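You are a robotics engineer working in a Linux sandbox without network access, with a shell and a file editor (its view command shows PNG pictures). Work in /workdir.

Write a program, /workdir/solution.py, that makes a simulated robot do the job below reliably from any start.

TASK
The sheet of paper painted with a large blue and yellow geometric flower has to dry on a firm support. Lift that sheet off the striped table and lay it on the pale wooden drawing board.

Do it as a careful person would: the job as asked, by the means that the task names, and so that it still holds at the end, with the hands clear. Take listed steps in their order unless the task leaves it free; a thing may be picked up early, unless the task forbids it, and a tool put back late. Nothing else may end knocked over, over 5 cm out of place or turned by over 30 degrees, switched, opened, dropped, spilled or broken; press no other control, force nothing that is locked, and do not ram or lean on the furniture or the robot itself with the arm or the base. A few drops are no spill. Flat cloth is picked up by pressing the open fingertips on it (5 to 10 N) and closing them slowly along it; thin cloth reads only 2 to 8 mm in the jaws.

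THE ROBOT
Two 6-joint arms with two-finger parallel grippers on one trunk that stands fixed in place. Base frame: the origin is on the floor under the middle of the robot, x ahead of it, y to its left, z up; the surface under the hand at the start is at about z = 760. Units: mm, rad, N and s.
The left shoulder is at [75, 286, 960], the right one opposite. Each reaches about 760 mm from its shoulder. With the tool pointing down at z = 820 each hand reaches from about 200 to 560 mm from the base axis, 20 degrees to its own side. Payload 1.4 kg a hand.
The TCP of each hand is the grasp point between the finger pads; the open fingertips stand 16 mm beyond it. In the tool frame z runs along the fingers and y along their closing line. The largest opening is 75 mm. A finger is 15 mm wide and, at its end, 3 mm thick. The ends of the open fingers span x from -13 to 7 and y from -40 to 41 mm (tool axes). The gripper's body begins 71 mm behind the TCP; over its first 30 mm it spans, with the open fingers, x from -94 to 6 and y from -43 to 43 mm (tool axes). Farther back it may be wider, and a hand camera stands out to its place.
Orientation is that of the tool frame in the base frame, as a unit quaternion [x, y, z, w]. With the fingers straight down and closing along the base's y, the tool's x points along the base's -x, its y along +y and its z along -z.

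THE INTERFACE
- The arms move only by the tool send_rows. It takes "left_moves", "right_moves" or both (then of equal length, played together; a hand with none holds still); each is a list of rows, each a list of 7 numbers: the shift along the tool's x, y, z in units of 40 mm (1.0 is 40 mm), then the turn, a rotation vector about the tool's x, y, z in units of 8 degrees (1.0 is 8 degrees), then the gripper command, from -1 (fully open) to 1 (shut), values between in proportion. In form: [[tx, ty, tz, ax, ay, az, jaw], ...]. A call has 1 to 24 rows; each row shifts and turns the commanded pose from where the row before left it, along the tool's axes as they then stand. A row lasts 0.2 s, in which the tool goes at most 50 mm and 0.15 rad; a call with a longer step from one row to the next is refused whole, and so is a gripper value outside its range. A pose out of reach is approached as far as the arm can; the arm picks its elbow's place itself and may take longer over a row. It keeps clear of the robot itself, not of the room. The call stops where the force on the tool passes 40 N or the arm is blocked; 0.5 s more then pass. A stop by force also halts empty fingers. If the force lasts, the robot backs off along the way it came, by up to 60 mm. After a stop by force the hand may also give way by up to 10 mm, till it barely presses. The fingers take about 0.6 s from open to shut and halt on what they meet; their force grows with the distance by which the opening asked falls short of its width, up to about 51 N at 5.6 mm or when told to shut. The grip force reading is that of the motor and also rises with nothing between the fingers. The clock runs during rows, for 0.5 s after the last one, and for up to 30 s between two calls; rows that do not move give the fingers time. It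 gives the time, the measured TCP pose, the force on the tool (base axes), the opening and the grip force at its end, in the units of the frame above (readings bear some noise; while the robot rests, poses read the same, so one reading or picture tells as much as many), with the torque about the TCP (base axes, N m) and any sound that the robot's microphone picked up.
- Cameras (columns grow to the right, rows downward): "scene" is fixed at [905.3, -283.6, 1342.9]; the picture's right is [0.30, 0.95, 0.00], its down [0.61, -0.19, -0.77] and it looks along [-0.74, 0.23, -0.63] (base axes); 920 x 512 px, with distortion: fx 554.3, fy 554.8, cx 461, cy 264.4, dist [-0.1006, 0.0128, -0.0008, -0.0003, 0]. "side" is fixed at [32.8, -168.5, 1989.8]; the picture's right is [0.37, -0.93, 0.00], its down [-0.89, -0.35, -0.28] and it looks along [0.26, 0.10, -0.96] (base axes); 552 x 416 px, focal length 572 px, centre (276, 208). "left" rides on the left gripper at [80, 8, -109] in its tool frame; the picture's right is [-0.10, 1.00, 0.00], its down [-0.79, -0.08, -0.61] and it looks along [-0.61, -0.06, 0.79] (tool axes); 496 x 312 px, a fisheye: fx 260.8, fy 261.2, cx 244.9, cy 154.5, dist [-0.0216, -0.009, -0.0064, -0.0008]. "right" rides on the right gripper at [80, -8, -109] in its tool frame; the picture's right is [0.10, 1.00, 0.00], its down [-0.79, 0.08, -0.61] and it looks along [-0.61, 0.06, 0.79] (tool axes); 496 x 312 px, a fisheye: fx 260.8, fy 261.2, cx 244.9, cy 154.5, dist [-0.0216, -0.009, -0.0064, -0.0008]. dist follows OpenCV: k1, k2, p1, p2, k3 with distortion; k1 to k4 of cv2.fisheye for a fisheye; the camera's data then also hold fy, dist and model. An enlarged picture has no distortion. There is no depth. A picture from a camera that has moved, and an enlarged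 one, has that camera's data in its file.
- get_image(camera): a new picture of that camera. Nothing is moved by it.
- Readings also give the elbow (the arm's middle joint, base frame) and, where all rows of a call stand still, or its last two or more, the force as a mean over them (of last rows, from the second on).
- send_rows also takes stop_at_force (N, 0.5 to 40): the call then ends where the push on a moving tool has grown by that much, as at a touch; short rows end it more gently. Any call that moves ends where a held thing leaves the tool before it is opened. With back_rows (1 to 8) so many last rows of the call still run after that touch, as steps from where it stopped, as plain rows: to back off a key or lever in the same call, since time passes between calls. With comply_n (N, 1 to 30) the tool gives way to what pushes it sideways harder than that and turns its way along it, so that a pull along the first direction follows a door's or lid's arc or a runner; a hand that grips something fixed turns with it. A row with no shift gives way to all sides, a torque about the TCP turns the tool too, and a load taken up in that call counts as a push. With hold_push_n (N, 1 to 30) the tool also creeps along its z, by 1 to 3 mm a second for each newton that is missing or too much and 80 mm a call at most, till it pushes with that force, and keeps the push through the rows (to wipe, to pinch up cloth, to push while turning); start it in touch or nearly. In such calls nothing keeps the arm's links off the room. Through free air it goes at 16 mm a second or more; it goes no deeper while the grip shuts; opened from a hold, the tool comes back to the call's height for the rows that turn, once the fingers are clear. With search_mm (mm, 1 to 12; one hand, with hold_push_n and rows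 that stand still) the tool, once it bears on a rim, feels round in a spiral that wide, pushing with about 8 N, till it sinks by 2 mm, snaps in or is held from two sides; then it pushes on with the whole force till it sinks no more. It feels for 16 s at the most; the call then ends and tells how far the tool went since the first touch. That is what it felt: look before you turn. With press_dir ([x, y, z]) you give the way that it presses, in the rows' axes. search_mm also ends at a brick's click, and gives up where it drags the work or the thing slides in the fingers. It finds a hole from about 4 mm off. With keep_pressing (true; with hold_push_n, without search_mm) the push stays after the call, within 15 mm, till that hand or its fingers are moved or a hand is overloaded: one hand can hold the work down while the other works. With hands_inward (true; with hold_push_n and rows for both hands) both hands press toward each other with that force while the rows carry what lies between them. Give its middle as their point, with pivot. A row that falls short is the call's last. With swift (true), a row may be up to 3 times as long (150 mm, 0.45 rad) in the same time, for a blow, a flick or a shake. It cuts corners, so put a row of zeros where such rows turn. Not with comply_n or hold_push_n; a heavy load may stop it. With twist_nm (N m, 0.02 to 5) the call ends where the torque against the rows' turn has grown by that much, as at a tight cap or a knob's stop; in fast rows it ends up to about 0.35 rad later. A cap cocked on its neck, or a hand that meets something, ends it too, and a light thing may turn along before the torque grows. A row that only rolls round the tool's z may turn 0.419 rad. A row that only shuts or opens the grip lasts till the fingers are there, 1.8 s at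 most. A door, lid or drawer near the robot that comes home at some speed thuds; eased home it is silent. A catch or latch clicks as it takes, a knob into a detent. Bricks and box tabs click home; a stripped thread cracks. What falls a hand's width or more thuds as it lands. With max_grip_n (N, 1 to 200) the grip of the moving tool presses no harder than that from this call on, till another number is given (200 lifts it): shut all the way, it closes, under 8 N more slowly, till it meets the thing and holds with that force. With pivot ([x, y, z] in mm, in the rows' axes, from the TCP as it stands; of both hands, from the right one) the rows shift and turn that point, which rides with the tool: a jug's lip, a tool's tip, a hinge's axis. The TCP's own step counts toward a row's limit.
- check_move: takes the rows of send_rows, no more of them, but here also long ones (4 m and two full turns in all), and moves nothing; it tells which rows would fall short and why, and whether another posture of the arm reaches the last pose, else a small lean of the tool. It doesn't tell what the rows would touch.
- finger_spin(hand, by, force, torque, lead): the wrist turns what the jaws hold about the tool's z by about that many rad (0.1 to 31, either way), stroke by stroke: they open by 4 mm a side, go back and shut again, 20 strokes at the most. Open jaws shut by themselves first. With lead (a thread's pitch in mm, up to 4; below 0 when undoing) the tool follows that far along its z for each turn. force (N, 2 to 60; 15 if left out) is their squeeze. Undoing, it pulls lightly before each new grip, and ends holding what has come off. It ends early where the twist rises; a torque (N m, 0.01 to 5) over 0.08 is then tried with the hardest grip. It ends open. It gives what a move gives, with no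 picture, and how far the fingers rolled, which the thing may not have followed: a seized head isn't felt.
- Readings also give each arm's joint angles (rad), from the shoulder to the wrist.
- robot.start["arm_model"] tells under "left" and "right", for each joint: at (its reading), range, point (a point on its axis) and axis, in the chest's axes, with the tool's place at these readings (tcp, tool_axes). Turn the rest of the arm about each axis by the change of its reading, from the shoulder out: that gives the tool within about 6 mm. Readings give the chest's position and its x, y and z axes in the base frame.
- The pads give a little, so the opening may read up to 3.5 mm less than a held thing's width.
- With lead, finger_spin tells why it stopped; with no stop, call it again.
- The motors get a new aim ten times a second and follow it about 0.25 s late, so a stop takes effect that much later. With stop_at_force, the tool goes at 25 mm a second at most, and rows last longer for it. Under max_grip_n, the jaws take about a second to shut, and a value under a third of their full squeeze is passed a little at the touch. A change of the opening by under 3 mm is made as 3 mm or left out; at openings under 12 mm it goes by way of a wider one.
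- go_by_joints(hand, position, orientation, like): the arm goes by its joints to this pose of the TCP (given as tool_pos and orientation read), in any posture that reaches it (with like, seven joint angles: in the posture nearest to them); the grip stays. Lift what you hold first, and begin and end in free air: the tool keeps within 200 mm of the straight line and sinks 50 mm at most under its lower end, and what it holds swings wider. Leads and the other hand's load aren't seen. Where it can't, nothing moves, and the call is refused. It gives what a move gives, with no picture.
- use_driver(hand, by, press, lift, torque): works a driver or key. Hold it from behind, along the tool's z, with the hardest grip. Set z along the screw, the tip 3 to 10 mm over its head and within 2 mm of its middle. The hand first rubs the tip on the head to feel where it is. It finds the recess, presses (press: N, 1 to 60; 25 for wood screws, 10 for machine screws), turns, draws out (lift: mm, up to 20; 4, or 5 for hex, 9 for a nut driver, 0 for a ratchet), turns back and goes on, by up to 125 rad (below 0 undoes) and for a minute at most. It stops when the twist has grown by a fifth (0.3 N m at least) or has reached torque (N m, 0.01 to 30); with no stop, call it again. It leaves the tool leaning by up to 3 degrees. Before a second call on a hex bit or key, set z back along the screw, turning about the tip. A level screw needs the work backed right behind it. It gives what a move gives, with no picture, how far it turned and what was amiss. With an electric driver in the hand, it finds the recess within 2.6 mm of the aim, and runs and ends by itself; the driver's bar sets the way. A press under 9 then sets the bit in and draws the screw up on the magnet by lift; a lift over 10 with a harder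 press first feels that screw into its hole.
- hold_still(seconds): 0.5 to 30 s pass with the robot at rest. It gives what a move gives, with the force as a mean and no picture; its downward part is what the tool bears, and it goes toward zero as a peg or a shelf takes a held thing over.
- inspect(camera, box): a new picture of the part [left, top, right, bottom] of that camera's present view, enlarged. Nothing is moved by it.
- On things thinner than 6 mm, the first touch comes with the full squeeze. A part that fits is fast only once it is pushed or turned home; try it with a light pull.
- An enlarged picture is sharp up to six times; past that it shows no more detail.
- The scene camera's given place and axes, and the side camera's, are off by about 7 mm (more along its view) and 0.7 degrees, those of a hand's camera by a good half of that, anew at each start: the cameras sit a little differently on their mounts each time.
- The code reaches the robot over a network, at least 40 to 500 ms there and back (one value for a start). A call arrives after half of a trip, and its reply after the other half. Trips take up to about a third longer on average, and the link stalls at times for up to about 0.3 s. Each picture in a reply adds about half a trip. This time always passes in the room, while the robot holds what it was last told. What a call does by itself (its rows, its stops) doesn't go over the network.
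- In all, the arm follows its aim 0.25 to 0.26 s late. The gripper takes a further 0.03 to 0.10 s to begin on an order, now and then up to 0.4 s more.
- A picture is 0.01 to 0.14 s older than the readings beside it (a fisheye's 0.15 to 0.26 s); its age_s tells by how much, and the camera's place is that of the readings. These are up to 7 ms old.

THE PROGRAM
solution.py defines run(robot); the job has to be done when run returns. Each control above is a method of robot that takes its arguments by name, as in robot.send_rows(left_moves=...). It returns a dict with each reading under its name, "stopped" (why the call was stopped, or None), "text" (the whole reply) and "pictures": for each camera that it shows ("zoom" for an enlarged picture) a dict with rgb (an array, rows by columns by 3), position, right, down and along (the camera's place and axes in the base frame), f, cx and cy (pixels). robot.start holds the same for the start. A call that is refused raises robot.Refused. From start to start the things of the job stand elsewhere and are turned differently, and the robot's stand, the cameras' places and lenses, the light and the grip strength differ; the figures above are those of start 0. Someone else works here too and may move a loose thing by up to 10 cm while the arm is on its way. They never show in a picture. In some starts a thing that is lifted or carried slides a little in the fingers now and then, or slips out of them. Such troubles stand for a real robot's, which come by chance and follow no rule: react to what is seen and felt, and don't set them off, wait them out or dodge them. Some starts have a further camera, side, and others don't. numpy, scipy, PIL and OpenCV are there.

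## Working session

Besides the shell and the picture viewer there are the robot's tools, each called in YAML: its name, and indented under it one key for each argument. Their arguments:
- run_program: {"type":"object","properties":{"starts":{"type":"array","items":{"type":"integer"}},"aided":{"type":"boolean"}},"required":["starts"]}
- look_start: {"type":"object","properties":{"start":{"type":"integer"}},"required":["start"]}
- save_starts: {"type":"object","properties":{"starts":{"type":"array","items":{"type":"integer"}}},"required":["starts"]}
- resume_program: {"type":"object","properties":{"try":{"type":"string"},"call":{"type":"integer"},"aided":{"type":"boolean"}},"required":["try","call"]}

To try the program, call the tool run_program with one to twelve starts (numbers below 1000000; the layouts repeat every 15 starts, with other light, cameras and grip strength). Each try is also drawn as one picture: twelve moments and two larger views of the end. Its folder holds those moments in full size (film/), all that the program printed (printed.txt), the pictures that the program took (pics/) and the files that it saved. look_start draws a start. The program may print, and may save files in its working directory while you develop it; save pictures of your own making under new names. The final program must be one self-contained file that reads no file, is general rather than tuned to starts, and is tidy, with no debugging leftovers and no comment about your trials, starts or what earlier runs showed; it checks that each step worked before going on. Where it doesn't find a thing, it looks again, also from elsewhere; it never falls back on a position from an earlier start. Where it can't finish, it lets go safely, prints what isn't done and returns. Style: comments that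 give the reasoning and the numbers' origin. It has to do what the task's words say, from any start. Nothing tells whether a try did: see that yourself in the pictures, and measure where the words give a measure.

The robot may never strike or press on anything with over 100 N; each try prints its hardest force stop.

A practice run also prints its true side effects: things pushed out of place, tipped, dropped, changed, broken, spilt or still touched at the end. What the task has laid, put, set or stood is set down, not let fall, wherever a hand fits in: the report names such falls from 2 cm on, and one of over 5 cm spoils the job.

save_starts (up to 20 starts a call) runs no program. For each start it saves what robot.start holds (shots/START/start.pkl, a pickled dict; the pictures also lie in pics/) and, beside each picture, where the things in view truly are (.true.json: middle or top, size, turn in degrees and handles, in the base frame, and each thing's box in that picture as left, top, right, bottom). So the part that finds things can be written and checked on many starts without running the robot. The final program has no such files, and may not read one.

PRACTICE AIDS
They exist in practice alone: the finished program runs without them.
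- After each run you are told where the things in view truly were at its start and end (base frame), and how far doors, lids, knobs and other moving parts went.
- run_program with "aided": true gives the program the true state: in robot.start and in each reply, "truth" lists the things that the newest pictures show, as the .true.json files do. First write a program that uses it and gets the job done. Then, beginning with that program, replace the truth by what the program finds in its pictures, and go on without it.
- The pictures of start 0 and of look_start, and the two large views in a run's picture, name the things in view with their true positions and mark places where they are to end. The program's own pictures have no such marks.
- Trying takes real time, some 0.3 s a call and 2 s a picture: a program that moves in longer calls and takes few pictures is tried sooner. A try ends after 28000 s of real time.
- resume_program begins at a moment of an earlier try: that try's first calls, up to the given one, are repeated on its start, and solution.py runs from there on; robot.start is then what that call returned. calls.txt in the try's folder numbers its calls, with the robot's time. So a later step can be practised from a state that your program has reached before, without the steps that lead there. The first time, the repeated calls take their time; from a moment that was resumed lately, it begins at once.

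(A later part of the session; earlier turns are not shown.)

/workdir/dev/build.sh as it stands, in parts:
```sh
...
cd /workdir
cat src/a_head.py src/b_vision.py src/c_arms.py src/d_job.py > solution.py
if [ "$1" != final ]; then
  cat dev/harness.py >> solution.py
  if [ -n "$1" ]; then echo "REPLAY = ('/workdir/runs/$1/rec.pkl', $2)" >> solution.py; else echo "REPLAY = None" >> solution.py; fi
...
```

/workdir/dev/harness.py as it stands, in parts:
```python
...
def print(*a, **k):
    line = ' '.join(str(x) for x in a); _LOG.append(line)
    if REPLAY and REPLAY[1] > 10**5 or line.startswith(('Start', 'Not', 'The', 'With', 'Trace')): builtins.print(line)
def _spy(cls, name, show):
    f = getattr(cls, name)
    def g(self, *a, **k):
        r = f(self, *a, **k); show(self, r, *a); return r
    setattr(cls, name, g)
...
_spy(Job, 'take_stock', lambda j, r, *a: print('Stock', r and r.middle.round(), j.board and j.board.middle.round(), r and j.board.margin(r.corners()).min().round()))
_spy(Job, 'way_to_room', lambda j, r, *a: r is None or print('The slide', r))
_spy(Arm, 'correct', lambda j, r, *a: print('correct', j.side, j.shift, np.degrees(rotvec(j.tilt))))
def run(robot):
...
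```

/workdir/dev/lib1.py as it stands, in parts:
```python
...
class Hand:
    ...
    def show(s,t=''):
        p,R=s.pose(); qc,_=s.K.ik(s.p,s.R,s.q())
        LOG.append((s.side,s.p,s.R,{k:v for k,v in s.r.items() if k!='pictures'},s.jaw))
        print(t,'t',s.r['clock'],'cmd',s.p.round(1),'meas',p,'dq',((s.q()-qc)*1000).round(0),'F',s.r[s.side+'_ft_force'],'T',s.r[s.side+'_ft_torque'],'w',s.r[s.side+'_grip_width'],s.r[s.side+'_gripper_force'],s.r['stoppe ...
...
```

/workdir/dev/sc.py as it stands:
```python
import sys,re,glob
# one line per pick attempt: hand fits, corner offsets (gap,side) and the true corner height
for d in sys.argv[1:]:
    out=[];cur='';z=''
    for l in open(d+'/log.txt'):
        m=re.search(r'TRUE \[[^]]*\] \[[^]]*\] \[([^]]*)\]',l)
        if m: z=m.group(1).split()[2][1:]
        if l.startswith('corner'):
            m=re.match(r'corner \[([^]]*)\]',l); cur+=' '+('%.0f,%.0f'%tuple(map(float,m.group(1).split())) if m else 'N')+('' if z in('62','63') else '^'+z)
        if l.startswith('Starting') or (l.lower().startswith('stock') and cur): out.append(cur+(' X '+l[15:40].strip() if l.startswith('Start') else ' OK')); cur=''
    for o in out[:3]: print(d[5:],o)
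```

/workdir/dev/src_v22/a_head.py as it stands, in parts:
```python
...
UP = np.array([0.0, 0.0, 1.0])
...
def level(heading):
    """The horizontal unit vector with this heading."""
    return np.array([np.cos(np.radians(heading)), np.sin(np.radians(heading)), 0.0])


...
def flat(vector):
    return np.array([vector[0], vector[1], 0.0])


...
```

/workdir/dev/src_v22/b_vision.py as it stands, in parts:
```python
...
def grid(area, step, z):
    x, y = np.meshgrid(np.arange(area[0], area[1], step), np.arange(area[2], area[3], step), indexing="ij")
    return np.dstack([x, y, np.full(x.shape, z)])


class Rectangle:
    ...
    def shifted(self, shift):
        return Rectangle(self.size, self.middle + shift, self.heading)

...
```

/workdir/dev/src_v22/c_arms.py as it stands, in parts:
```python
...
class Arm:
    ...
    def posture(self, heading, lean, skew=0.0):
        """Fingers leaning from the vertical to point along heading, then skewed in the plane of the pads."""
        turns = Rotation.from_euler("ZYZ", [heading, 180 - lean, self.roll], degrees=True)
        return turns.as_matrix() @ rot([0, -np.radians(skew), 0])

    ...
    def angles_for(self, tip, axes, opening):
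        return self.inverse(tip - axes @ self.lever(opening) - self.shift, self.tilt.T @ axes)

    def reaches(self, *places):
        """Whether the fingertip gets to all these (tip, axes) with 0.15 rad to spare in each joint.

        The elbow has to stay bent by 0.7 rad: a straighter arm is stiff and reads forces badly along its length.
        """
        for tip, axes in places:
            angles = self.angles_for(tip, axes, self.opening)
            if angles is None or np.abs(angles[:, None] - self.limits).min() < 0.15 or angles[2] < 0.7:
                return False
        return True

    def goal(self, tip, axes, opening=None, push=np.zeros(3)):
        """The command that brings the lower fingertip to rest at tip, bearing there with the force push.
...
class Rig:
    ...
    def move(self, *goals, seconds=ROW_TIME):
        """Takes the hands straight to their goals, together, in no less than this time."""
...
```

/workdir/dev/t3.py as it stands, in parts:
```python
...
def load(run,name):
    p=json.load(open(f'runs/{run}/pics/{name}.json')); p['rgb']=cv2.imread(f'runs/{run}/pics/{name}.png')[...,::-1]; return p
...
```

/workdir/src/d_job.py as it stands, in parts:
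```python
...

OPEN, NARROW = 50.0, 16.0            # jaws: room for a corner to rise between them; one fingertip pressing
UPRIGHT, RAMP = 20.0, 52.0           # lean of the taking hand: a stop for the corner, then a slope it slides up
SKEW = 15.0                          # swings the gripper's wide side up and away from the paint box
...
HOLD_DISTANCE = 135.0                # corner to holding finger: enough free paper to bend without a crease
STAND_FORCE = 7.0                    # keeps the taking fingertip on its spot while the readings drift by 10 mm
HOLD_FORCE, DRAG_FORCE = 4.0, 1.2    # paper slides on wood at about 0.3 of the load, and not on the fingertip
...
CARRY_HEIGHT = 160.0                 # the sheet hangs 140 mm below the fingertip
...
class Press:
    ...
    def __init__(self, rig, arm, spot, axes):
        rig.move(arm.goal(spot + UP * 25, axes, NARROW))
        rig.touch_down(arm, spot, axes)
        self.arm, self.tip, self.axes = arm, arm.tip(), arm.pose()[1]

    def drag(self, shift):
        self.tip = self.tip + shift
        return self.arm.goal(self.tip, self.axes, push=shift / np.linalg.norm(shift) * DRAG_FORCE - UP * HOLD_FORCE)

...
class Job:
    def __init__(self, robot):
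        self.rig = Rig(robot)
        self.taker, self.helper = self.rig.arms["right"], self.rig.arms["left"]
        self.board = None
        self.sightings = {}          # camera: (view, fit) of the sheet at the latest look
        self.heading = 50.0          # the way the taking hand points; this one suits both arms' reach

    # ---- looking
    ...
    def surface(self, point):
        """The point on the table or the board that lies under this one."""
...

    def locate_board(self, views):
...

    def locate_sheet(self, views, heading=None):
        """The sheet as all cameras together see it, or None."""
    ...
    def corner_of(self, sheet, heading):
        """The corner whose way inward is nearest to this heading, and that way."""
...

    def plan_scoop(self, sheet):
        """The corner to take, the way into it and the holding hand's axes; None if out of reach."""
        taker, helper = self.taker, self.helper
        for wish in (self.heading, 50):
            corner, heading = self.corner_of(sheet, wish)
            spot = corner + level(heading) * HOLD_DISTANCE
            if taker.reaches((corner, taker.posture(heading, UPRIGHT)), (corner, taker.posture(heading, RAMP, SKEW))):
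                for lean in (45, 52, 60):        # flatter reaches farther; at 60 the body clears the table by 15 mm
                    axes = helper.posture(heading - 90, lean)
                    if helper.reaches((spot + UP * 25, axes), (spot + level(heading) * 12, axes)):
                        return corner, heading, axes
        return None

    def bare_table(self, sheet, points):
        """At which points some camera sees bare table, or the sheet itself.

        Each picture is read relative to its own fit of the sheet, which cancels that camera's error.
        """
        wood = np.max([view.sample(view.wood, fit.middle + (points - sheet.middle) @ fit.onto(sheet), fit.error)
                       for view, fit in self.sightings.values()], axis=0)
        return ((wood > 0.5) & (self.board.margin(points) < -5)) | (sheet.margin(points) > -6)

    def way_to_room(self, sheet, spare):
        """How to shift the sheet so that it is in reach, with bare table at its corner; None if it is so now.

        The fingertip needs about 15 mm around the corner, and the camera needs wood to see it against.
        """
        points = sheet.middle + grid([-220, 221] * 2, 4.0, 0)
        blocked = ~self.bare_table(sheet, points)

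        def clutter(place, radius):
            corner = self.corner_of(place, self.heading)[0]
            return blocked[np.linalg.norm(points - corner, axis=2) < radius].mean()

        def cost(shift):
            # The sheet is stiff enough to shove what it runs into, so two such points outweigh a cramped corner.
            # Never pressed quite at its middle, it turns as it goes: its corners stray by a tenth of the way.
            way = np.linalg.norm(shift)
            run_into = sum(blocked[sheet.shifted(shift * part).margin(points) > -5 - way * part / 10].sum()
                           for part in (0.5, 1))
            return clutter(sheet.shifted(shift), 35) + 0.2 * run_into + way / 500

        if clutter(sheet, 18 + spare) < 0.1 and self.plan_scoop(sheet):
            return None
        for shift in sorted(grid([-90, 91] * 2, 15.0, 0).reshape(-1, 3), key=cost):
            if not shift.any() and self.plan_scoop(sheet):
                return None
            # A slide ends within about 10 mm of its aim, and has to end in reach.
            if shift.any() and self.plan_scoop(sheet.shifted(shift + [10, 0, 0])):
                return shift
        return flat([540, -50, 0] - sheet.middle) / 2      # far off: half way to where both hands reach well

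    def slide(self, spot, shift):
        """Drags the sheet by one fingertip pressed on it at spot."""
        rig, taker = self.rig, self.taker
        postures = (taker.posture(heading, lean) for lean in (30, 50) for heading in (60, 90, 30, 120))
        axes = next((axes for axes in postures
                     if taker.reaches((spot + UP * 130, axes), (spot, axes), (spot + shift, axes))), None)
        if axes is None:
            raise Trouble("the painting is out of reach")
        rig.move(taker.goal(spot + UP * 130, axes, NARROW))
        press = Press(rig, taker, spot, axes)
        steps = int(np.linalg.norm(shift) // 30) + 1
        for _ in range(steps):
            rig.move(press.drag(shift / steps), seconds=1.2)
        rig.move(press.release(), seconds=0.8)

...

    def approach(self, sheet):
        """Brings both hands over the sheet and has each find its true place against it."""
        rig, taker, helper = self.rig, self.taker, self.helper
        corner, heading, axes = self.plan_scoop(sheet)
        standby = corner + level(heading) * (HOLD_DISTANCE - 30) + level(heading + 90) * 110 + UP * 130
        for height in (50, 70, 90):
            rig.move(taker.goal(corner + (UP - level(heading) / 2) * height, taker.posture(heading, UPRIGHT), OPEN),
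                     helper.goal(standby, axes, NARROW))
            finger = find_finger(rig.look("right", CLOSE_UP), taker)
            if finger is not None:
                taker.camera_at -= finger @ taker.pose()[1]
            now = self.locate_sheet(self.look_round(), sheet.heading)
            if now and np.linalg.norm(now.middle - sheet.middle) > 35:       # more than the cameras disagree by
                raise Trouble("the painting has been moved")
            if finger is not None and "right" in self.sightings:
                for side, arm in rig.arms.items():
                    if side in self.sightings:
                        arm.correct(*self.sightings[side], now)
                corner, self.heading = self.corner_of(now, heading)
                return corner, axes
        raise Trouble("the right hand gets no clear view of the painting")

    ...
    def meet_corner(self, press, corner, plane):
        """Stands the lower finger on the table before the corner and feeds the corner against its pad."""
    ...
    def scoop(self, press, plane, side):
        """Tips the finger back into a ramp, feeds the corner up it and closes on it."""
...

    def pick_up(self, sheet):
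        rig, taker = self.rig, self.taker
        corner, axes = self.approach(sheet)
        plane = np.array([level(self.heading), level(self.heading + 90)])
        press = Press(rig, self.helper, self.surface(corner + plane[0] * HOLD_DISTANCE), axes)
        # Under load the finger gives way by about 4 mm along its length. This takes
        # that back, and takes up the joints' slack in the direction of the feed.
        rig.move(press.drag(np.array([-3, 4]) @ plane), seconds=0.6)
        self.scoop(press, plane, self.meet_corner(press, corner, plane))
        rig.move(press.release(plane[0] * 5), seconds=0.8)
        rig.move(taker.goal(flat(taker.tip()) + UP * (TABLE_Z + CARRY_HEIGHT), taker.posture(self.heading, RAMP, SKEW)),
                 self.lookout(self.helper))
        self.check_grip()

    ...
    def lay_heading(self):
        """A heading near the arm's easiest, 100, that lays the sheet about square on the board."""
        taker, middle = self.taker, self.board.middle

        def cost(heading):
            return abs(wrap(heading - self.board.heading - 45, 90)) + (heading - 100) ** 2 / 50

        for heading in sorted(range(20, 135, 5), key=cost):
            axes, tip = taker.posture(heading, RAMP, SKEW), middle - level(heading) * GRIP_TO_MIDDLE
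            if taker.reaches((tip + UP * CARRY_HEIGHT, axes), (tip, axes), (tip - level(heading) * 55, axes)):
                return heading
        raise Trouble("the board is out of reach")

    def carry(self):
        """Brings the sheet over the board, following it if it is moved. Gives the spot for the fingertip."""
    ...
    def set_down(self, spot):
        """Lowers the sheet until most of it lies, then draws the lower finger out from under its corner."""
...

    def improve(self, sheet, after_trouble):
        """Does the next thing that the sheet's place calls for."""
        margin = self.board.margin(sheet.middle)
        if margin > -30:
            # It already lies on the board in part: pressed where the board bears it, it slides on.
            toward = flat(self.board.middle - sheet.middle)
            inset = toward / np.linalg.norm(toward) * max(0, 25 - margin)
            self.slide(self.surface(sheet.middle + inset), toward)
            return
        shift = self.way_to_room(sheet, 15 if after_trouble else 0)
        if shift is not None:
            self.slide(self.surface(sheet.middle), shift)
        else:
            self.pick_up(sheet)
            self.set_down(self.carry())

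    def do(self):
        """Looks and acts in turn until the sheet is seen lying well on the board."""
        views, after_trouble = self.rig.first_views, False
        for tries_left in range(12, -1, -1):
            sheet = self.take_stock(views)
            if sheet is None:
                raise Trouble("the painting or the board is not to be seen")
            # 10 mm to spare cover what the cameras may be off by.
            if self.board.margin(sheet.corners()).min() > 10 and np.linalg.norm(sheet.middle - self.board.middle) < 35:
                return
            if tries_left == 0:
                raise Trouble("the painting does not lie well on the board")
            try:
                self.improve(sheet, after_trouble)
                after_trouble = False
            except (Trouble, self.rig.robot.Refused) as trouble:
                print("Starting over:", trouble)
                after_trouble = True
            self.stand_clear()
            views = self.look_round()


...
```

run_program:
  starts: [14,101,4,12,201,207]
  aided: true

```text
start 14: the program ran to its end; ended at 62 s after 54 calls; force stops 0; side effects: none; picture: runs/023_start14/film.png
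truly, at the start (base frame, mm): flower painting middle [593.0, -20.0, 761.0], its own corners [[514.0, 62.0, 762.0], [525.0, -106.0, 763.0], [670.0, -100.0, 762.0], [664.0, 65.0, 762.0]], 0% lying open; drawing board middle [337.0, 221.0, 763.0], turned 84.0 degrees; paper towel middle [520.0, -195.0, 760.0], its own corners [[467.0, -114.0, 761.0], [440.0, -251.0, 760.0], [573.0, -277.0, 760.0], [599.0, -139.0, 761.0]], 0% lying open; mixing flap middle [540.0, -265.0, 772.0], turned to 180.0 degrees (shut 0.0, open 180.0); bronze pan middle [611.0, -175.0, 767.0], turned -90.0 degrees; copper pan middle [611.0, -191.0, 767.0], turned -90.0 degrees; deep gold pan middle [611.0, -207.0, 767.0], turned -90.0 degrees; pearl pink pan middle [611.0, -223.0, 767.0], turned -90.0 degrees; olive pan middle [633.0, -175.0, 767.0], turned -90.0 degrees; pale gold pan middle [611.0, -239.0, 767.0], turned -90.0 degrees; sap green pan middle [633.0, -191.0, 767.0], turned -90.0 degrees; forest green pan middle [633.0, -207.0, 767.0], turned -90.0 degrees; bright gold pan middle [611.0, -255.0, 767.0], turned -90.0 degrees; indigo pan middle [633.0, -223.0, 767.0], turned -90.0 degrees; silver pan middle [611.0, -271.0, 767.0], turned -90.0 degrees; viridian pan middle [633.0, -239.0, 767.0], turned -90.0 degrees
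truly, at the end (base frame, mm): flower painting middle [329.0, 227.0, 767.0], its own corners [[225.0, 181.0, 768.0], [388.0, 133.0, 769.0], [431.0, 271.0, 768.0], [274.0, 323.0, 768.0]], 0% lying open; drawing board middle [337.0, 221.0, 763.0], turned 84.0 degrees; paper towel middle [520.0, -195.0, 760.0], its own corners [[467.0, -114.0, 761.0], [440.0, -251.0, 760.0], [573.0, -277.0, 760.0], [599.0, -139.0, 761.0]], 0% lying open; mixing flap middle [540.0, -265.0, 772.0], turned to 180.0 degrees (shut 0.0, open 180.0); blank sheet middle [525.0, 540.0, 760.0], its own corners [[444.0, 617.0, 761.0], [456.0, 452.0, 761.0], [606.0, 463.0, 761.0], [594.0, 628.0, 761.0]], 0% lying open; mixing dish middle [495.0, -460.0, 767.0], turned -87.0 degrees; bright gold pan middle [611.0, -255.0, 767.0], turned -90.0 degrees; pale gold pan middle [611.0, -239.0, 767.0], turned -90.0 degrees; silver pan middle [611.0, -271.0, 767.0], turned -90.0 degrees; pearl pink pan middle [611.0, -223.0, 767.0], turned -90.0 degrees; pearl blue pan middle [610.0, -287.0, 767.0], turned -90.0 degrees; deep gold pan middle [611.0, -207.0, 767.0], turned -90.0 degrees; pearl green pan middle [610.0, -303.0, 767.0], turned -90.0 degrees; copper pan middle [611.0, -191.0, 767.0], turned -90.0 degrees; bronze pan middle [611.0, -175.0, 767.0], turned -90.0 degrees; turquoise pan middle [633.0, -255.0, 767.0], turned -90.0 degrees
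truly, parts that move: mixing flap turns from 0 (shut) to 180 (open) degrees: 180 at the start, 180 to 180 on the way, 180 at the end
The painting lies on the drawing board.

start 101: the program ran to its end; ended at 321 s after 215 calls; force stops 0; side effects: none; picture: runs/023_start101/film.png
truly, at the start (base frame, mm): flower painting middle [643.0, -70.0, 761.0], its own corners [[564.0, 12.0, 762.0], [575.0, -156.0, 763.0], [720.0, -150.0, 762.0], [714.0, 15.0, 762.0]], 0% lying open; drawing board middle [363.0, 99.0, 763.0], turned -67.0 degrees; paper towel middle [570.0, -245.0, 760.0], its own corners [[517.0, -164.0, 761.0], [490.0, -301.0, 760.0], [623.0, -327.0, 760.0], [649.0, -189.0, 761.0]], 0% lying open; mixing flap middle [590.0, -315.0, 772.0], turned to 180.0 degrees (shut 0.0, open 180.0); bronze pan middle [661.0, -225.0, 767.0], turned -90.0 degrees; copper pan middle [661.0, -241.0, 767.0], turned -90.0 degrees; deep gold pan middle [661.0, -257.0, 767.0], turned -90.0 degrees; pearl pink pan middle [661.0, -273.0, 767.0], turned -90.0 degrees; olive pan middle [683.0, -225.0, 767.0], turned -90.0 degrees; sap green pan middle [683.0, -241.0, 767.0], turned -90.0 degrees; pale gold pan middle [661.0, -289.0, 767.0], turned -90.0 degrees; forest green pan middle [683.0, -257.0, 767.0], turned -90.0 degrees; bright gold pan middle [661.0, -305.0, 767.0], turned -90.0 degrees; blank sheet middle [575.0, 490.0, 760.0], its own corners [[494.0, 567.0, 761.0], [506.0, 402.0, 761.0], [656.0, 413.0, 761.0], [644.0, 578.0, 761.0]], 0% lying open; indigo pan middle [683.0, -273.0, 767.0], turned -90.0 degrees; silver pan middle [661.0, -321.0, 767.0], turned -90.0 degrees
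truly, at the end (base frame, mm): flower painting middle [333.0, 128.0, 767.0], its own corners [[261.0, 216.0, 768.0], [258.0, 47.0, 769.0], [403.0, 42.0, 768.0], [411.0, 207.0, 768.0]], 0% lying open; drawing board middle [322.0, 120.0, 763.0], turned -69.0 degrees; paper towel middle [570.0, -245.0, 760.0], its own corners [[516.0, -164.0, 761.0], [490.0, -302.0, 760.0], [623.0, -326.0, 760.0], [649.0, -189.0, 761.0]], 0% lying open; blank sheet middle [575.0, 490.0, 760.0], its own corners [[494.0, 567.0, 761.0], [506.0, 402.0, 761.0], [656.0, 413.0, 761.0], [644.0, 578.0, 761.0]], 0% lying open; mixing flap middle [590.0, -315.0, 772.0], turned to 180.0 degrees (shut 0.0, open 180.0); bronze pan middle [661.0, -225.0, 767.0], turned -90.0 degrees; copper pan middle [661.0, -241.0, 767.0], turned -90.0 degrees; deep gold pan middle [661.0, -257.0, 767.0], turned -90.0 degrees; pearl pink pan middle [661.0, -273.0, 767.0], turned -90.0 degrees; pale gold pan middle [661.0, -289.0, 767.0], turned -90.0 degrees; bright gold pan middle [661.0, -305.0, 767.0], turned -90.0 degrees; mixing dish middle [545.0, -510.0, 767.0], turned -87.0 degrees; silver pan middle [661.0, -321.0, 767.0], turned -90.0 degrees
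truly, parts that move: mixing flap turns from 0 (shut) to 180 (open) degrees: 180 at the start, 180 to 180 on the way, 180 at the end
The slide [-15.   0.   0.]
The slide [-15.  45.   0.]
Starting over: the corner does not ride up the pad
Starting over: the corner does not meet the pad
The slide [-15.  30.   0.]
The painting lies on the drawing board.

start 4: the program ran to its end; ended at 62 s after 48 calls; force stops 0; side effects: none; picture: runs/023_start4/film.png
truly, at the start (base frame, mm): flower painting middle [643.0, -70.0, 761.0], its own corners [[564.0, 12.0, 762.0], [575.0, -157.0, 763.0], [720.0, -150.0, 762.0], [714.0, 15.0, 762.0]], 0% lying open; drawing board middle [375.0, 212.0, 763.0], turned 90.0 degrees; brush drawer middle [396.0, 290.0, 648.0], slid to 0.0 (shut 0.0, open 300.0); blank sheet middle [575.0, 490.0, 760.0], its own corners [[495.0, 567.0, 761.0], [506.0, 402.0, 761.0], [656.0, 413.0, 761.0], [644.0, 577.0, 761.0]], 0% lying open; paper towel middle [570.0, -245.0, 760.0], its own corners [[517.0, -164.0, 761.0], [490.0, -301.0, 760.0], [623.0, -327.0, 760.0], [649.0, -189.0, 761.0]], 0% lying open; kneaded eraser middle [764.0, 108.0, 766.0]; mixing flap middle [590.0, -315.0, 772.0], turned to 180.0 degrees (shut 0.0, open 180.0)
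truly, at the end (base frame, mm): flower painting middle [375.0, 198.0, 767.0], its own corners [[274.0, 146.0, 768.0], [439.0, 108.0, 769.0], [474.0, 249.0, 768.0], [314.0, 290.0, 768.0]], 0% lying open; drawing board middle [375.0, 212.0, 763.0], turned 90.0 degrees; paper towel middle [570.0, -245.0, 760.0], its own corners [[517.0, -164.0, 761.0], [490.0, -301.0, 760.0], [623.0, -327.0, 760.0], [649.0, -189.0, 761.0]], 0% lying open; brush drawer middle [396.0, 290.0, 648.0], slid to 0.0 (shut 0.0, open 300.0); mixing flap middle [590.0, -315.0, 772.0], turned to 180.0 degrees (shut 0.0, open 180.0); blank sheet middle [575.0, 490.0, 760.0], its own corners [[495.0, 567.0, 761.0], [506.0, 402.0, 761.0], [656.0, 413.0, 761.0], [644.0, 577.0, 761.0]], 0% lying open; mixing dish middle [545.0, -510.0, 767.0], turned -87.0 degrees; tube drawer middle [396.0, -490.0, 648.0], slid to 0.0 (shut 0.0, open 300.0); deep gold pan middle [661.0, -257.0, 767.0], turned -90.0 degrees; pearl pink pan middle [661.0, -273.0, 767.0], turned -90.0 degrees; copper pan middle [661.0, -241.0, 767.0], turned -90.0 degrees; pale gold pan middle [661.0, -289.0, 767.0], turned -90.0 degrees; bronze pan middle [661.0, -225.0, 767.0], turned -90.0 degrees; bright gold pan middle [661.0, -305.0, 767.0], turned -90.0 degrees; silver pan middle [660.0, -321.0, 767.0], turned -90.0 degrees; pearl blue pan middle [660.0, -337.0, 767.0], turned -90.0 degrees
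truly, parts that move: brush drawer slides from 0 (shut) to 300 (open) mm: 0 at the start, 0 to 0 on the way, 0 at the end; mixing flap turns from 0 (shut) to 180 (open) degrees: 180 at the start, 180 to 180 on the way, 180 at the end; tube drawer slides from 0 (shut) to 300 (open) mm: 0 at the start, 0 to 0 on the way, 0 at the end
The painting lies on the drawing board.

start 12: the program ran to its end; ended at 65 s after 56 calls; force stops 0; side effects: none; picture: runs/023_start12/film.png
truly, at the start (base frame, mm): flower painting middle [643.0, -70.0, 761.0], its own corners [[564.0, 12.0, 762.0], [575.0, -157.0, 763.0], [720.0, -150.0, 762.0], [714.0, 15.0, 762.0]], 0% lying open; drawing board middle [353.0, 104.0, 763.0], turned 70.0 degrees; paper towel middle [570.0, -245.0, 760.0], its own corners [[517.0, -164.0, 761.0], [490.0, -301.0, 760.0], [623.0, -327.0, 760.0], [649.0, -189.0, 761.0]], 0% lying open; mixing flap middle [590.0, -315.0, 772.0], turned to 180.0 degrees (shut 0.0, open 180.0); bronze pan middle [661.0, -225.0, 767.0], turned -90.0 degrees; copper pan middle [661.0, -241.0, 767.0], turned -90.0 degrees; deep gold pan middle [661.0, -257.0, 767.0], turned -90.0 degrees; pearl pink pan middle [661.0, -273.0, 767.0], turned -90.0 degrees; pale gold pan middle [661.0, -289.0, 767.0], turned -90.0 degrees; bright gold pan middle [661.0, -305.0, 767.0], turned -90.0 degrees; olive pan middle [683.0, -225.0, 767.0], turned -90.0 degrees; sap green pan middle [683.0, -241.0, 767.0], turned -90.0 degrees; silver pan middle [660.0, -321.0, 767.0], turned -90.0 degrees; forest green pan middle [683.0, -257.0, 767.0], turned -90.0 degrees; indigo pan middle [683.0, -273.0, 767.0], turned -90.0 degrees; pearl blue pan middle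 [660.0, -337.0, 767.0], turned -90.0 degrees
truly, at the end (base frame, mm): flower painting middle [338.0, 112.0, 767.0], its own corners [[235.0, 64.0, 768.0], [398.0, 19.0, 769.0], [439.0, 158.0, 768.0], [281.0, 207.0, 768.0]], 0% lying open; drawing board middle [353.0, 104.0, 763.0], turned 70.0 degrees; paper towel middle [570.0, -245.0, 760.0], its own corners [[517.0, -164.0, 761.0], [490.0, -301.0, 760.0], [623.0, -327.0, 760.0], [649.0, -189.0, 761.0]], 0% lying open; mixing flap middle [590.0, -315.0, 772.0], turned to 180.0 degrees (shut 0.0, open 180.0); blank sheet middle [575.0, 490.0, 760.0], its own corners [[495.0, 567.0, 761.0], [506.0, 402.0, 761.0], [656.0, 413.0, 761.0], [644.0, 577.0, 761.0]], 0% lying open; mixing dish middle [545.0, -510.0, 767.0], turned -87.0 degrees; deep gold pan middle [661.0, -257.0, 767.0], turned -90.0 degrees; pearl pink pan middle [661.0, -273.0, 767.0], turned -90.0 degrees; copper pan middle [661.0, -241.0, 767.0], turned -90.0 degrees; pale gold pan middle [661.0, -289.0, 767.0], turned -90.0 degrees; bronze pan middle [661.0, -225.0, 767.0], turned -90.0 degrees; bright gold pan middle [661.0, -305.0, 767.0], turned -90.0 degrees; silver pan middle [660.0, -321.0, 767.0], turned -90.0 degrees; pearl blue pan middle [660.0, -337.0, 767.0], turned -90.0 degrees; pearl green pan middle [660.0, -353.0, 767.0], turned -90.0 degrees
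truly, parts that move: mixing flap turns from 0 (shut) to 180 (open) degrees: 180 at the start, 180 to 180 on the way, 180 at the end
The painting lies on the drawing board.

start 201: the program ran to its end; ended at 66 s after 47 calls; force stops 0; side effects: none; picture: runs/023_start201/film.png
truly, at the start (base frame, mm): flower painting middle [593.0, -70.0, 761.0], its own corners [[514.0, 12.0, 762.0], [525.0, -157.0, 763.0], [670.0, -150.0, 762.0], [664.0, 15.0, 762.0]], 0% lying open; drawing board middle [338.0, 184.0, 763.0], turned 4.0 degrees; paper towel middle [520.0, -245.0, 760.0], its own corners [[467.0, -164.0, 761.0], [440.0, -301.0, 760.0], [573.0, -327.0, 760.0], [599.0, -189.0, 761.0]], 0% lying open; mixing flap middle [540.0, -315.0, 772.0], turned to 180.0 degrees (shut 0.0, open 180.0); bronze pan middle [611.0, -225.0, 767.0], turned -90.0 degrees; copper pan middle [611.0, -241.0, 767.0], turned -90.0 degrees; deep gold pan middle [611.0, -257.0, 767.0], turned -90.0 degrees; pearl pink pan middle [611.0, -273.0, 767.0], turned -90.0 degrees; olive pan middle [633.0, -225.0, 767.0], turned -90.0 degrees; pan tray middle [647.0, -315.0, 768.0], turned -90.0 degrees
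truly, at the end (base frame, mm): flower painting middle [333.0, 182.0, 767.0], its own corners [[235.0, 125.0, 768.0], [401.0, 96.0, 769.0], [429.0, 238.0, 768.0], [267.0, 271.0, 768.0]], 0% lying open; drawing board middle [338.0, 184.0, 763.0], turned 4.0 degrees; paper towel middle [520.0, -245.0, 760.0], its own corners [[467.0, -164.0, 761.0], [440.0, -301.0, 760.0], [573.0, -327.0, 760.0], [599.0, -189.0, 761.0]], 0% lying open; mixing flap middle [540.0, -315.0, 772.0], turned to 180.0 degrees (shut 0.0, open 180.0); blank sheet middle [525.0, 490.0, 760.0], its own corners [[445.0, 567.0, 761.0], [456.0, 402.0, 761.0], [606.0, 413.0, 761.0], [594.0, 577.0, 761.0]], 0% lying open; deep gold pan middle [611.0, -257.0, 767.0], turned -90.0 degrees; copper pan middle [611.0, -241.0, 767.0], turned -90.0 degrees; pearl pink pan middle [611.0, -273.0, 767.0], turned -90.0 degrees; bronze pan middle [611.0, -225.0, 767.0], turned -90.0 degrees; pale gold pan middle [611.0, -289.0, 767.0], turned -90.0 degrees; bright gold pan middle [611.0, -305.0, 767.0], turned -90.0 degrees; silver pan middle [610.0, -321.0, 767.0], turned -90.0 degrees; mixing dish middle [495.0, -510.0, 767.0], turned -87.0 degrees; pearl blue pan middle [610.0, -337.0, 767.0], turned -90.0 degrees; pearl green pan middle [610.0, -353.0, 767.0], turned -90.0 degrees; forest green pan middle [633.0, -257.0, 767.0], turned -90.0 degrees
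truly, parts that move: mixing flap turns from 0 (shut) to 180 (open) degrees: 180 at the start, 180 to 180 on the way, 180 at the end; paint tin lid turns from 0 (shut) to 180 (open) degrees: 180 at the start, 180 to 180 on the way, 180 at the end
The painting lies on the drawing board.

start 207: the program ran to its end; ended at 58 s after 52 calls; force stops 0; side effects: none; picture: runs/023_start207/film.png
truly, at the start (base frame, mm): flower painting middle [643.0, -70.0, 761.0], its own corners [[564.0, 12.0, 762.0], [575.0, -157.0, 763.0], [720.0, -150.0, 762.0], [714.0, 15.0, 762.0]], 0% lying open; drawing board middle [353.0, 104.0, 763.0], turned 70.0 degrees; paper towel middle [570.0, -245.0, 760.0], its own corners [[517.0, -164.0, 761.0], [490.0, -301.0, 760.0], [623.0, -327.0, 760.0], [649.0, -189.0, 761.0]], 0% lying open; mixing flap middle [590.0, -315.0, 772.0], turned to 180.0 degrees (shut 0.0, open 180.0); bronze pan middle [661.0, -225.0, 767.0], turned -90.0 degrees; copper pan middle [661.0, -241.0, 767.0], turned -90.0 degrees; deep gold pan middle [661.0, -257.0, 767.0], turned -90.0 degrees; pearl pink pan middle [661.0, -273.0, 767.0], turned -90.0 degrees; olive pan middle [683.0, -225.0, 767.0], turned -90.0 degrees; pale gold pan middle [661.0, -289.0, 767.0], turned -90.0 degrees; sap green pan middle [683.0, -241.0, 767.0], turned -90.0 degrees; forest green pan middle [683.0, -257.0, 767.0], turned -90.0 degrees; bright gold pan middle [661.0, -305.0, 767.0], turned -90.0 degrees; indigo pan middle [683.0, -273.0, 767.0], turned -90.0 degrees; silver pan middle [660.0, -321.0, 767.0], turned -90.0 degrees; viridian pan middle [683.0, -289.0, 767.0], turned -90.0 degrees
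truly, at the end (base frame, mm): flower painting middle [345.0, 114.0, 767.0], its own corners [[240.0, 71.0, 768.0], [401.0, 20.0, 769.0], [448.0, 157.0, 768.0], [292.0, 212.0, 768.0]], 0% lying open; drawing board middle [353.0, 104.0, 763.0], turned 70.0 degrees; paper towel middle [570.0, -245.0, 760.0], its own corners [[517.0, -164.0, 761.0], [490.0, -301.0, 760.0], [623.0, -327.0, 760.0], [649.0, -189.0, 761.0]], 0% lying open; blank sheet middle [575.0, 490.0, 760.0], its own corners [[495.0, 567.0, 761.0], [506.0, 402.0, 761.0], [656.0, 413.0, 761.0], [644.0, 577.0, 761.0]], 0% lying open; mixing flap middle [590.0, -315.0, 772.0], turned to 180.0 degrees (shut 0.0, open 180.0); mixing dish middle [545.0, -510.0, 767.0], turned -87.0 degrees; deep gold pan middle [661.0, -257.0, 767.0], turned -90.0 degrees; pearl pink pan middle [661.0, -273.0, 767.0], turned -90.0 degrees; copper pan middle [661.0, -241.0, 767.0], turned -90.0 degrees; pale gold pan middle [661.0, -289.0, 767.0], turned -90.0 degrees; bronze pan middle [661.0, -225.0, 767.0], turned -90.0 degrees; bright gold pan middle [661.0, -305.0, 767.0], turned -90.0 degrees; silver pan middle [660.0, -321.0, 767.0], turned -90.0 degrees; pearl blue pan middle [660.0, -337.0, 767.0], turned -90.0 degrees; pearl green pan middle [660.0, -353.0, 767.0], turned -90.0 degrees
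truly, parts that move: mixing flap turns from 0 (shut) to 180 (open) degrees: 180 at the start, 180 to 180 on the way, 180 at the end
The painting lies on the drawing board.
```

```bash
cd /workdir; python3 dev/q3.py runs/023*; python3 dev/sc.py runs/023*; cat > dev/q4.py <<'E'
import sys,pickle,numpy as np
L=pickle.load(open('runs/%s/rec.pkl'%sys.argv[1],'rb')); last={}
for i,(n,k,r) in enumerate(L):
    for t in r.get('truth') or []:
        if t['name'] in('drawing board','paper towel') or (t['name']=='flower painting' and k.get('camera')=='scene'):
            c=np.array(t['centre']); 
            if 'own_corners' in t: d=np.subtract(t['own_corners'][2],t['own_corners'][1]); a=np.degrees(np.arctan2(d[1],d[0]))
            else: a=[v for q,v in t.items() if 'turn' in q or 'yaw' in q][0]
            if t['name'] not in last or np.abs(last[t['name']]-c).max()>1.5: print(i,t['name'],c.round(),round(a)); last[t['name']]=c
E
python3 dev/q4.py 023_start101; grep -nE "^(Stock|The slide|sheet|Start|correct)" runs/023_start101/log.txt | cut -c1-130
```

```text
023_start101 fed 13 corner 9 side 20 rise 6 slid~3 read [ 0.4 -2.7 -3.6] Fz [5.4 4.3 1.3] [-4.2 3.9 7.5] [ 2.7 0.6 -0.9]
023_start101 fed 14 corner 11 side 15 rise 4 slid~8 read [-0.2  0.2 -3.6] Fz [4.5 2.4 8.3] [-4.2 3.9 7.5] [ 2.7 0.6 -0.9]
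023_start12 fed 12 corner 11 side 1 rise 8 slid~3 read [-4.   0.6  1.9] Fz [5.7 7.1 5.8] [-5.1 -4.9 3.9] [-0.5 1.7 -0.8]
023_start14 fed 12 corner 13 side 2 rise 5 slid~8 read [-1.8 -0.5 -5.3] Fz [4.7 1.6 4.2] [-2.3 -3.4 19.4] [ 5.1 -0.1 -1.5]
023_start201 fed 12 corner 12 side 3 rise 9 slid~2 read [-0.3 -1.4  0.3] Fz [6.1 3.  8.6] [ 2.3 -10.4 0.8] [2.1 1.2 0.4]
023_start207 fed 11 corner 11 side 0 rise 8 slid~2 read [-2.4  1.8  2.1] Fz [6.8 4.9 5.4] [-2.2 -0.9 9.1] [-0.6 1.7 0.5]
023_start4 fed 13 corner 12 side 2 rise 9 slid~2 read [-6.1  4.9  9. ] Fz [ 6.6  7.5 15.5] [-10.7 -10.8 -6.9] [0.7 5.5 0.5]
023_start101  8,-12 5,3 4,2 3,0 1,-1 -4,5^69 -6,12^69 X the corner does not ride
023_start101  5,-11 8,-0 6,-0 4,2 1,6 8,1 5,5 9,-1 7,2 2,7 9,-3 6,1 3,6 7,0 3,8 X the corner does not meet
023_start101  6,-8 3,2 1,4 8,-1 7,0 3,4 8,-0 0,9 4,-0 4,0 4,0 2,2 1,2 -2,10^67 N^67 OK
023_start12  10,-4 4,3 12,-3 11,-2 6,-1 3,0 1,1 1,1 N^71 OK
023_start14  11,-6 4,6 8,-2 6,-0 4,-0 3,0 1,1 0,-8^68 OK
023_start201  9,-5 6,-3 3,-0 2,0 N^72 OK
023_start207  10,-10 2,4 7,3 5,3 3,2 1,1 N^71 OK
023_start4  13,-0 6,-0 5,0 1,-0 1,-0 N^72 OK
0 drawing board [363.  99. 763.] -67
0 paper towel [ 570. -245.  760.] -11
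11 flower painting [626. -72. 761.] -9
19 drawing board [360. 101. 763.] -67
20 drawing board [346. 105. 763.] -69
26 flower painting [621. -32. 761.] 14
65 flower painting [614. -51. 761.] 0
108 drawing board [343. 106. 763.] -69
118 drawing board [342. 108. 763.] -69
125 flower painting [590. -75. 761.] -22
133 drawing board [340. 109. 763.] -69
134 drawing board [330. 115. 763.] -69
140 flower painting [590. -52. 761.] -14
167 drawing board [327. 116. 763.] -69
173 drawing board [324. 118. 763.] -69
192 drawing board [323. 120. 763.] -69
200 flower painting [537. -77. 870.] -48
204 flower painting [327. 109. 865.] -4
212 flower painting [333. 128. 767.] -2
1:sheet scene [647. -54.] 2; side [645. -54.] 2;
2:Stock [646. -54. 761.] [363. 105. 766.] -181.0
3:The slide [-15.   0.   0.]
18:sheet scene [634. -54.] -10; side [630. -54.] -10;
19:Stock [632. -54. 761.] [365. 107. 766.] -182.0
20:The slide [-15.  45.   0.]
36:sheet scene [622. -14.] 14; side [622. -16.] 13;
37:Stock [622. -15. 761.] [350. 113. 766.] -158.0
44:sheet scene [621.  -6.] 14; right [617. -18.] 15; left [602. -42.] 11; side [623. -18.] 13;
45:correct right [-4.2  3.9  7.5] [ 2.7  0.6 -0.9]
46:correct left [ 7.1 17.7  6.1] [-0.9  2.1  2.7]
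76:Starting over: the corner does not ride up the pad
88:sheet scene [618. -34.] 0; side [618. -35.] -0;
89:Stock [618. -34. 761.] [348. 113. 766.] -164.0
96:sheet scene [621. -31.] -1; right [612. -36.] 1; left [593. -55.] -3; side [615. -39.] -1;
97:correct right [-3.4  3.8  8.4] [ 3.   0.  -1.4]
98:correct left [ 9.9 12.9  4.1] [0.  2.2 2.9]
157:Starting over: the corner does not meet the pad
169:sheet scene [599. -60.] -22; side [595. -56.] -22;
170:Stock [597. -58. 761.] [345. 116. 766.] -184.0
171:The slide [-15.  30.   0.]
187:sheet scene [596. -38.] -14; side [592. -35.] -14;
188:Stock [594. -36. 761.] [333. 122. 766.] -171.0
195:sheet scene [595. -34.] -14; right [589. -38.] -13; left [570. -52.] -17; side [591. -43.] -14;
196:correct right [-3.5  4.7  9.2] [ 3.2  0.1 -0.7]
197:correct left [9.8 9.7 2.5] [0.4 2.1 2.8]
279:sheet scene [346. 143.] -2; right [326. 129.] -0; left [315. 138.] -4; side [336. 149.] -2;
280:Stock [338. 139. 767.] [325. 128. 766.] 19.0
```

```bash
cd /workdir; python3 - <<'E'
p='src/c_arms.py'; s=open(p).read()
def rep(a,b):
    global s
    assert s.count(a)==1,a
    s=s.replace(a,b)
rep("def reaches(self, *places):","def reaches(self, opening, *places):")
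rep("by 0.7 rad: a straighter","by 0.6 rad: a straighter")
rep("angles = self.angles_for(tip, axes, self.opening)\n            if angles is None or np.abs(angles[:, None] - self.limits).min() < 0.15 or angles[2] < 0.7:","angles = self.angles_for(tip, axes, opening)\n            if angles is None or np.abs(angles[:, None] - self.limits).min() < 0.15 or angles[2] < 0.6:")
open(p,'w').write(s)

p='src/d_job.py'; s=open(p).read()
rep(s[s.index("    def plan_scoop(self, sheet):"):s.index("    def bare_table(")],'''    def holding_axes(self, corner, heading, pull=0.0):
        """The holding hand's axes for taking this corner; None if either hand cannot reach its place."""
        taker, helper, ahead = self.taker, self.helper, level(heading)
        spot, met = corner + ahead * HOLD_DISTANCE, corner + ahead * pull
        if taker.reaches(OPEN, (met, taker.posture(heading, UPRIGHT)), (met, taker.posture(heading, RAMP, SKEW))):
            # A flatter hand reaches farther, but at 60 its body clears the table by only 15 mm.
            for lean, spare in ((45, 20), (52, 15), (60, 0)):
                axes = helper.posture(heading - 90, lean)
                if helper.reaches(NARROW, (spot + UP * 25, axes), (spot + ahead * (pull + spare), axes)):
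                    return axes
        return None

''')
rep(s[s.index("    def way_to_room("):s.index("    def slide(")],'''    def ways_to_room(self, sheet, slide_cost):
        """Ways to get room for taking a corner, the best first, as (corner, heading, shift, pull).

        A short pull away from the corner is part of picking up. Any other shift takes a slide
        of its own, which counts as slide_cost and has None for its pull.
        """
        points = sheet.middle + grid([-240, 241] * 2, 4.0, 0)
        blocked = points[~self.bare_table(sheet, points)]

        def cost(way):
            corner, heading, shift, pull = way
            length = np.linalg.norm(shift)
            # The fingertip needs bare table around the corner, and the camera wood to see it against.
            near = np.linalg.norm(blocked - corner - shift, axis=1) < 30
            # The sheet is stiff: what it runs into is shoved aside, or turns it. Never pressed
            # quite at its middle, it also strays by a tenth of the way.
            hits = sum((sheet.shifted(shift * part).margin(blocked) > -3 - length * part / 10).sum()
                       for part in (0.5, 1))
            hits += (sheet.shifted(shift - level(heading) * FEED).margin(blocked[~near]) > -1).sum()
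            # That circle holds 177 points; five hits are as bad as all of it blocked.
            return (near.sum() / 177 + hits / 5 + length / 200 + abs(heading - EASY_HEADING) / 200
                    + (slide_cost if pull is None else 0))

        ways = []
        for wish in (EASY_HEADING - 30, EASY_HEADING + 60):
            corner, heading = self.corner_of(sheet, wish)
            ways += [(corner, heading, level(heading) * pull, pull) for pull in (0, 8, 16, 24)]
            ways += [(corner, heading, shift, None) for shift in grid([-90, 91] * 2, 15.0, 0).reshape(-1, 3)
                     if shift.any()]
        return sorted(ways, key=cost)

''')
rep("if taker.reaches((spot + UP * 130, axes), (spot, axes), (spot + shift, axes))), None)","if taker.reaches(NARROW, (spot + UP * 130, axes), (spot, axes), (spot + shift, axes))), None)")
rep("if taker.reaches((tip + UP * CARRY_HEIGHT, axes), (tip, axes),","if taker.reaches(0, (tip + UP * CARRY_HEIGHT, axes), (tip, axes),")
rep('''    def approach(self, sheet):
        """Brings both hands over the sheet and has each find its true place against it."""
        rig, taker, helper = self.rig, self.taker, self.helper
        corner, heading, axes = self.plan_scoop(sheet)
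''','''    def approach(self, sheet, heading, axes):
        """Brings both hands over the sheet and has each find its true place against it. Gives the corner."""
        rig, taker, helper = self.rig, self.taker, self.helper
        corner, heading = self.corner_of(sheet, heading)
''')
rep("                return corner, axes\n","                return corner\n")
rep('''    def pick_up(self, sheet):
        rig, taker = self.rig, self.taker
        corner, axes = self.approach(sheet)
''','''    def pick_up(self, sheet, heading, pull, axes):
        rig, taker = self.rig, self.taker
        corner = self.approach(sheet, heading, axes)
''')
rep('''        # Under load the finger gives way by about 4 mm along its length. This takes
        # that back, and takes up the joints' slack in the direction of the feed.
        rig.move(press.drag(np.array([-3, 4]) @ plane), seconds=0.6)
        self.scoop(press, plane, self.meet_corner(press, corner, plane))
''','''        # Under load the finger gives way by about 4 mm along its length, which the pull takes back.
        # The short step after it takes up the joints' slack in the direction of the feed.
        rig.move(press.drag(np.array([pull, 4]) @ plane), seconds=1.0)
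        rig.move(press.drag(plane[0] * -3), seconds=0.6)
        self.scoop(press, plane, self.meet_corner(press, corner + plane[0] * pull, plane))
''')
rep("rig.move(arm.goal(spot + UP * 25, axes, NARROW))","rig.move(arm.goal(spot + UP * 25, axes, NARROW), seconds=1.4)")
rep(s[s.index("    def improve("):s.index("    def do(")],'''    def improve(self, sheet, failures):
        """Does the next thing that the sheet's place calls for."""
        margin = self.board.margin(sheet.middle)
        if margin > -30:
            # It already lies on the board in part: pressed where the board bears it, it slides on.
            toward = flat(self.board.middle - sheet.middle)
            inset = toward / np.linalg.norm(toward) * max(0, 25 - margin)
            return self.slide(self.surface(sheet.middle + inset), toward)
        # After two failures at one place, another place is preferred.
        for corner, heading, shift, pull in self.ways_to_room(sheet, 0.4 if failures < 2 else -0.4):
            if pull is not None:
                axes = self.holding_axes(corner, heading, pull)
                if axes is not None:
                    self.pick_up(sheet, heading, pull, axes)
                    return self.set_down(self.carry())
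            elif self.holding_axes(corner + shift + [10, 0, 0], heading) is not None:    # a slide is true to 10 mm
                return self.slide(self.surface(sheet.middle), shift)
        # Far off: half way to where both hands reach well.
        return self.slide(self.surface(sheet.middle), flat([540, -50, 0] - sheet.middle) / 2)

''')
rep("views, after_trouble = self.rig.first_views, False","views, failures = self.rig.first_views, 0")
rep("self.improve(sheet, after_trouble)\n                after_trouble = False","self.improve(sheet, failures)\n                failures = 0")
rep("after_trouble = True","failures += 1")
rep("        self.heading = 50.0          # the way the taking hand points; this one suits both arms' reach\n","        self.heading = EASY_HEADING  # the way the taking hand points\n")
rep("OPEN, NARROW = 50.0","EASY_HEADING = 50.0                  # taking a corner along this heading suits both arms' reach\nOPEN, NARROW = 50.0")
rep("STAND_FORCE = 7.0","FEED = 24.0                          # the sheet's whole way toward the taking finger\nSTAND_FORCE = 7.0")
open(p,'w').write(s)
p='dev/harness.py'; s=open(p).read()
rep("_spy(Job, 'way_to_room', lambda j, r, *a: r is None or print('The slide', r))\n","""def _pre(cls, name, show):
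    f = getattr(cls, name)
    def g(self, *a, **k):
        show(self, *a); return f(self, *a, **k)
    setattr(cls, name, g)
_pre(Job, 'slide', lambda j, spot, shift: print('The slide', spot, shift))
_pre(Job, 'pick_up', lambda j, sh, h, pull, ax: print('The pick: heading %.0f pull %d lean %.0f' % (h, pull, np.degrees(np.arccos(-ax[2, 2])))))
""")
open(p,'w').write(s)
E
cat > dev/t6.py <<'E'
import sys,pickle,glob,time
exec(''.join(open('src/'+f).read() for f in ('a_head.py','b_vision.py','c_arms.py','d_job.py'))); np.set_printoptions(suppress=True,precision=0,linewidth=200)
def job(s):
    class R: start=pickle.load(open(s,'rb')) if 'shots' in s else pickle.load(open(s,'rb'))[0][2]
    j=Job(R); v=j.rig.first_views; out=[]
    j.locate_board(v); sheet=j.locate_sheet(v); t1=time.process_time()
    j.slide=lambda spot,shift: out.append('slide %s'%shift[:2])
    j.pick_up=lambda sh,h,pull,ax: out.append('pick %.0f pull %d lean %.0f'%(h,pull,np.degrees(np.arccos(-ax[2,2]))))
    j.carry=lambda:0; j.set_down=lambda a:0
    j.improve(sheet,0); t2=time.process_time(); j.improve(sheet,2); t3=time.process_time()
    return '%s %s | %s | %.1f %.1f s'%(s.split('/')[1],sheet.middle[:2],' | '.join(out),t2-t1,t3-t2)
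from multiprocessing import Pool
print('\n'.join(Pool(4).map(job,sys.argv[1:] or ['shots/%d/start.pkl'%s for s in range(20)]+glob.glob('runs/02[23]_start[12]??/rec.pkl'))))
E
dev/build.sh; python3 dev/t6.py
```

```text
0 [ 594. -102.] | pick 47 pull 8 lean 45 | slide [ 0. 15.] | 0.3 0.3 s
1 [598. -69.] | pick 47 pull 8 lean 45 | slide [ 0. 15.] | 0.2 0.2 s
2 [586. -71.] | pick 48 pull 8 lean 45 | slide [ 0. 15.] | 0.2 0.2 s
3 [637. -71.] | pick 47 pull 8 lean 60 | slide [ 0. 15.] | 0.3 0.3 s
4 [626. -77.] | pick 47 pull 8 lean 52 | slide [ 0. 15.] | 0.2 0.2 s
5 [591. -72.] | pick 47 pull 8 lean 45 | slide [15.  0.] | 0.3 0.3 s
6 [591. -70.] | pick 47 pull 8 lean 45 | slide [ 0. 15.] | 0.3 0.3 s
7 [533. -75.] | pick 47 pull 8 lean 45 | slide [ 0. 15.] | 0.3 0.2 s
8 [583. -64.] | pick 47 pull 0 lean 45 | slide [-15.   0.] | 0.2 0.2 s
9 [584. -75.] | pick 47 pull 8 lean 45 | slide [15. 15.] | 0.3 0.3 s
10 [ 582. -120.] | pick 47 pull 0 lean 45 | slide [ 0. 15.] | 0.2 0.2 s
11 [633. -53.] | pick 47 pull 16 lean 52 | pick 47 pull 16 lean 52 | 0.3 0.4 s
12 [639. -74.] | pick 47 pull 8 lean 60 | slide [ 0. 15.] | 0.3 0.2 s
13 [544. -71.] | pick 47 pull 8 lean 45 | slide [ 0. 15.] | 0.3 0.3 s
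14 [592. -17.] | pick 47 pull 8 lean 45 | slide [ 0. 15.] | 0.2 0.2 s
15 [ 588. -101.] | pick 47 pull 8 lean 45 | slide [ 0. 15.] | 0.3 0.2 s
16 [585. -68.] | pick 47 pull 8 lean 45 | slide [ 0. 15.] | 0.2 0.2 s
17 [583. -63.] | pick 47 pull 8 lean 45 | slide [ 0. 15.] | 0.3 0.3 s
18 [641. -61.] | pick 47 pull 8 lean 60 | slide [ 0. 15.] | 0.3 0.3 s
19 [630. -69.] | pick 47 pull 8 lean 52 | slide [ 0. 15.] | 0.3 0.3 s
023_start101 [646. -54.] | pick 47 pull 8 lean 60 | pick 47 pull 8 lean 60 | 0.7 1.0 s
023_start207 [641. -67.] | pick 47 pull 8 lean 60 | slide [ 0. 15.] | 0.2 0.2 s
023_start201 [591. -72.] | pick 47 pull 8 lean 45 | slide [ 0. 15.] | 0.3 0.3 s
022_start103 [533. -72.] | pick 47 pull 8 lean 45 | slide [15. 15.] | 0.2 0.2 s
022_start102 [645. -68.] | pick 47 pull 8 lean 60 | slide [ 0. 15.] | 0.2 0.2 s
022_start110 [584. -66.] | pick 47 pull 0 lean 45 | slide [15.  0.] | 0.2 0.2 s
022_start101 [646. -54.] | pick 47 pull 8 lean 60 | pick 47 pull 8 lean 60 | 0.5 0.9 s
```

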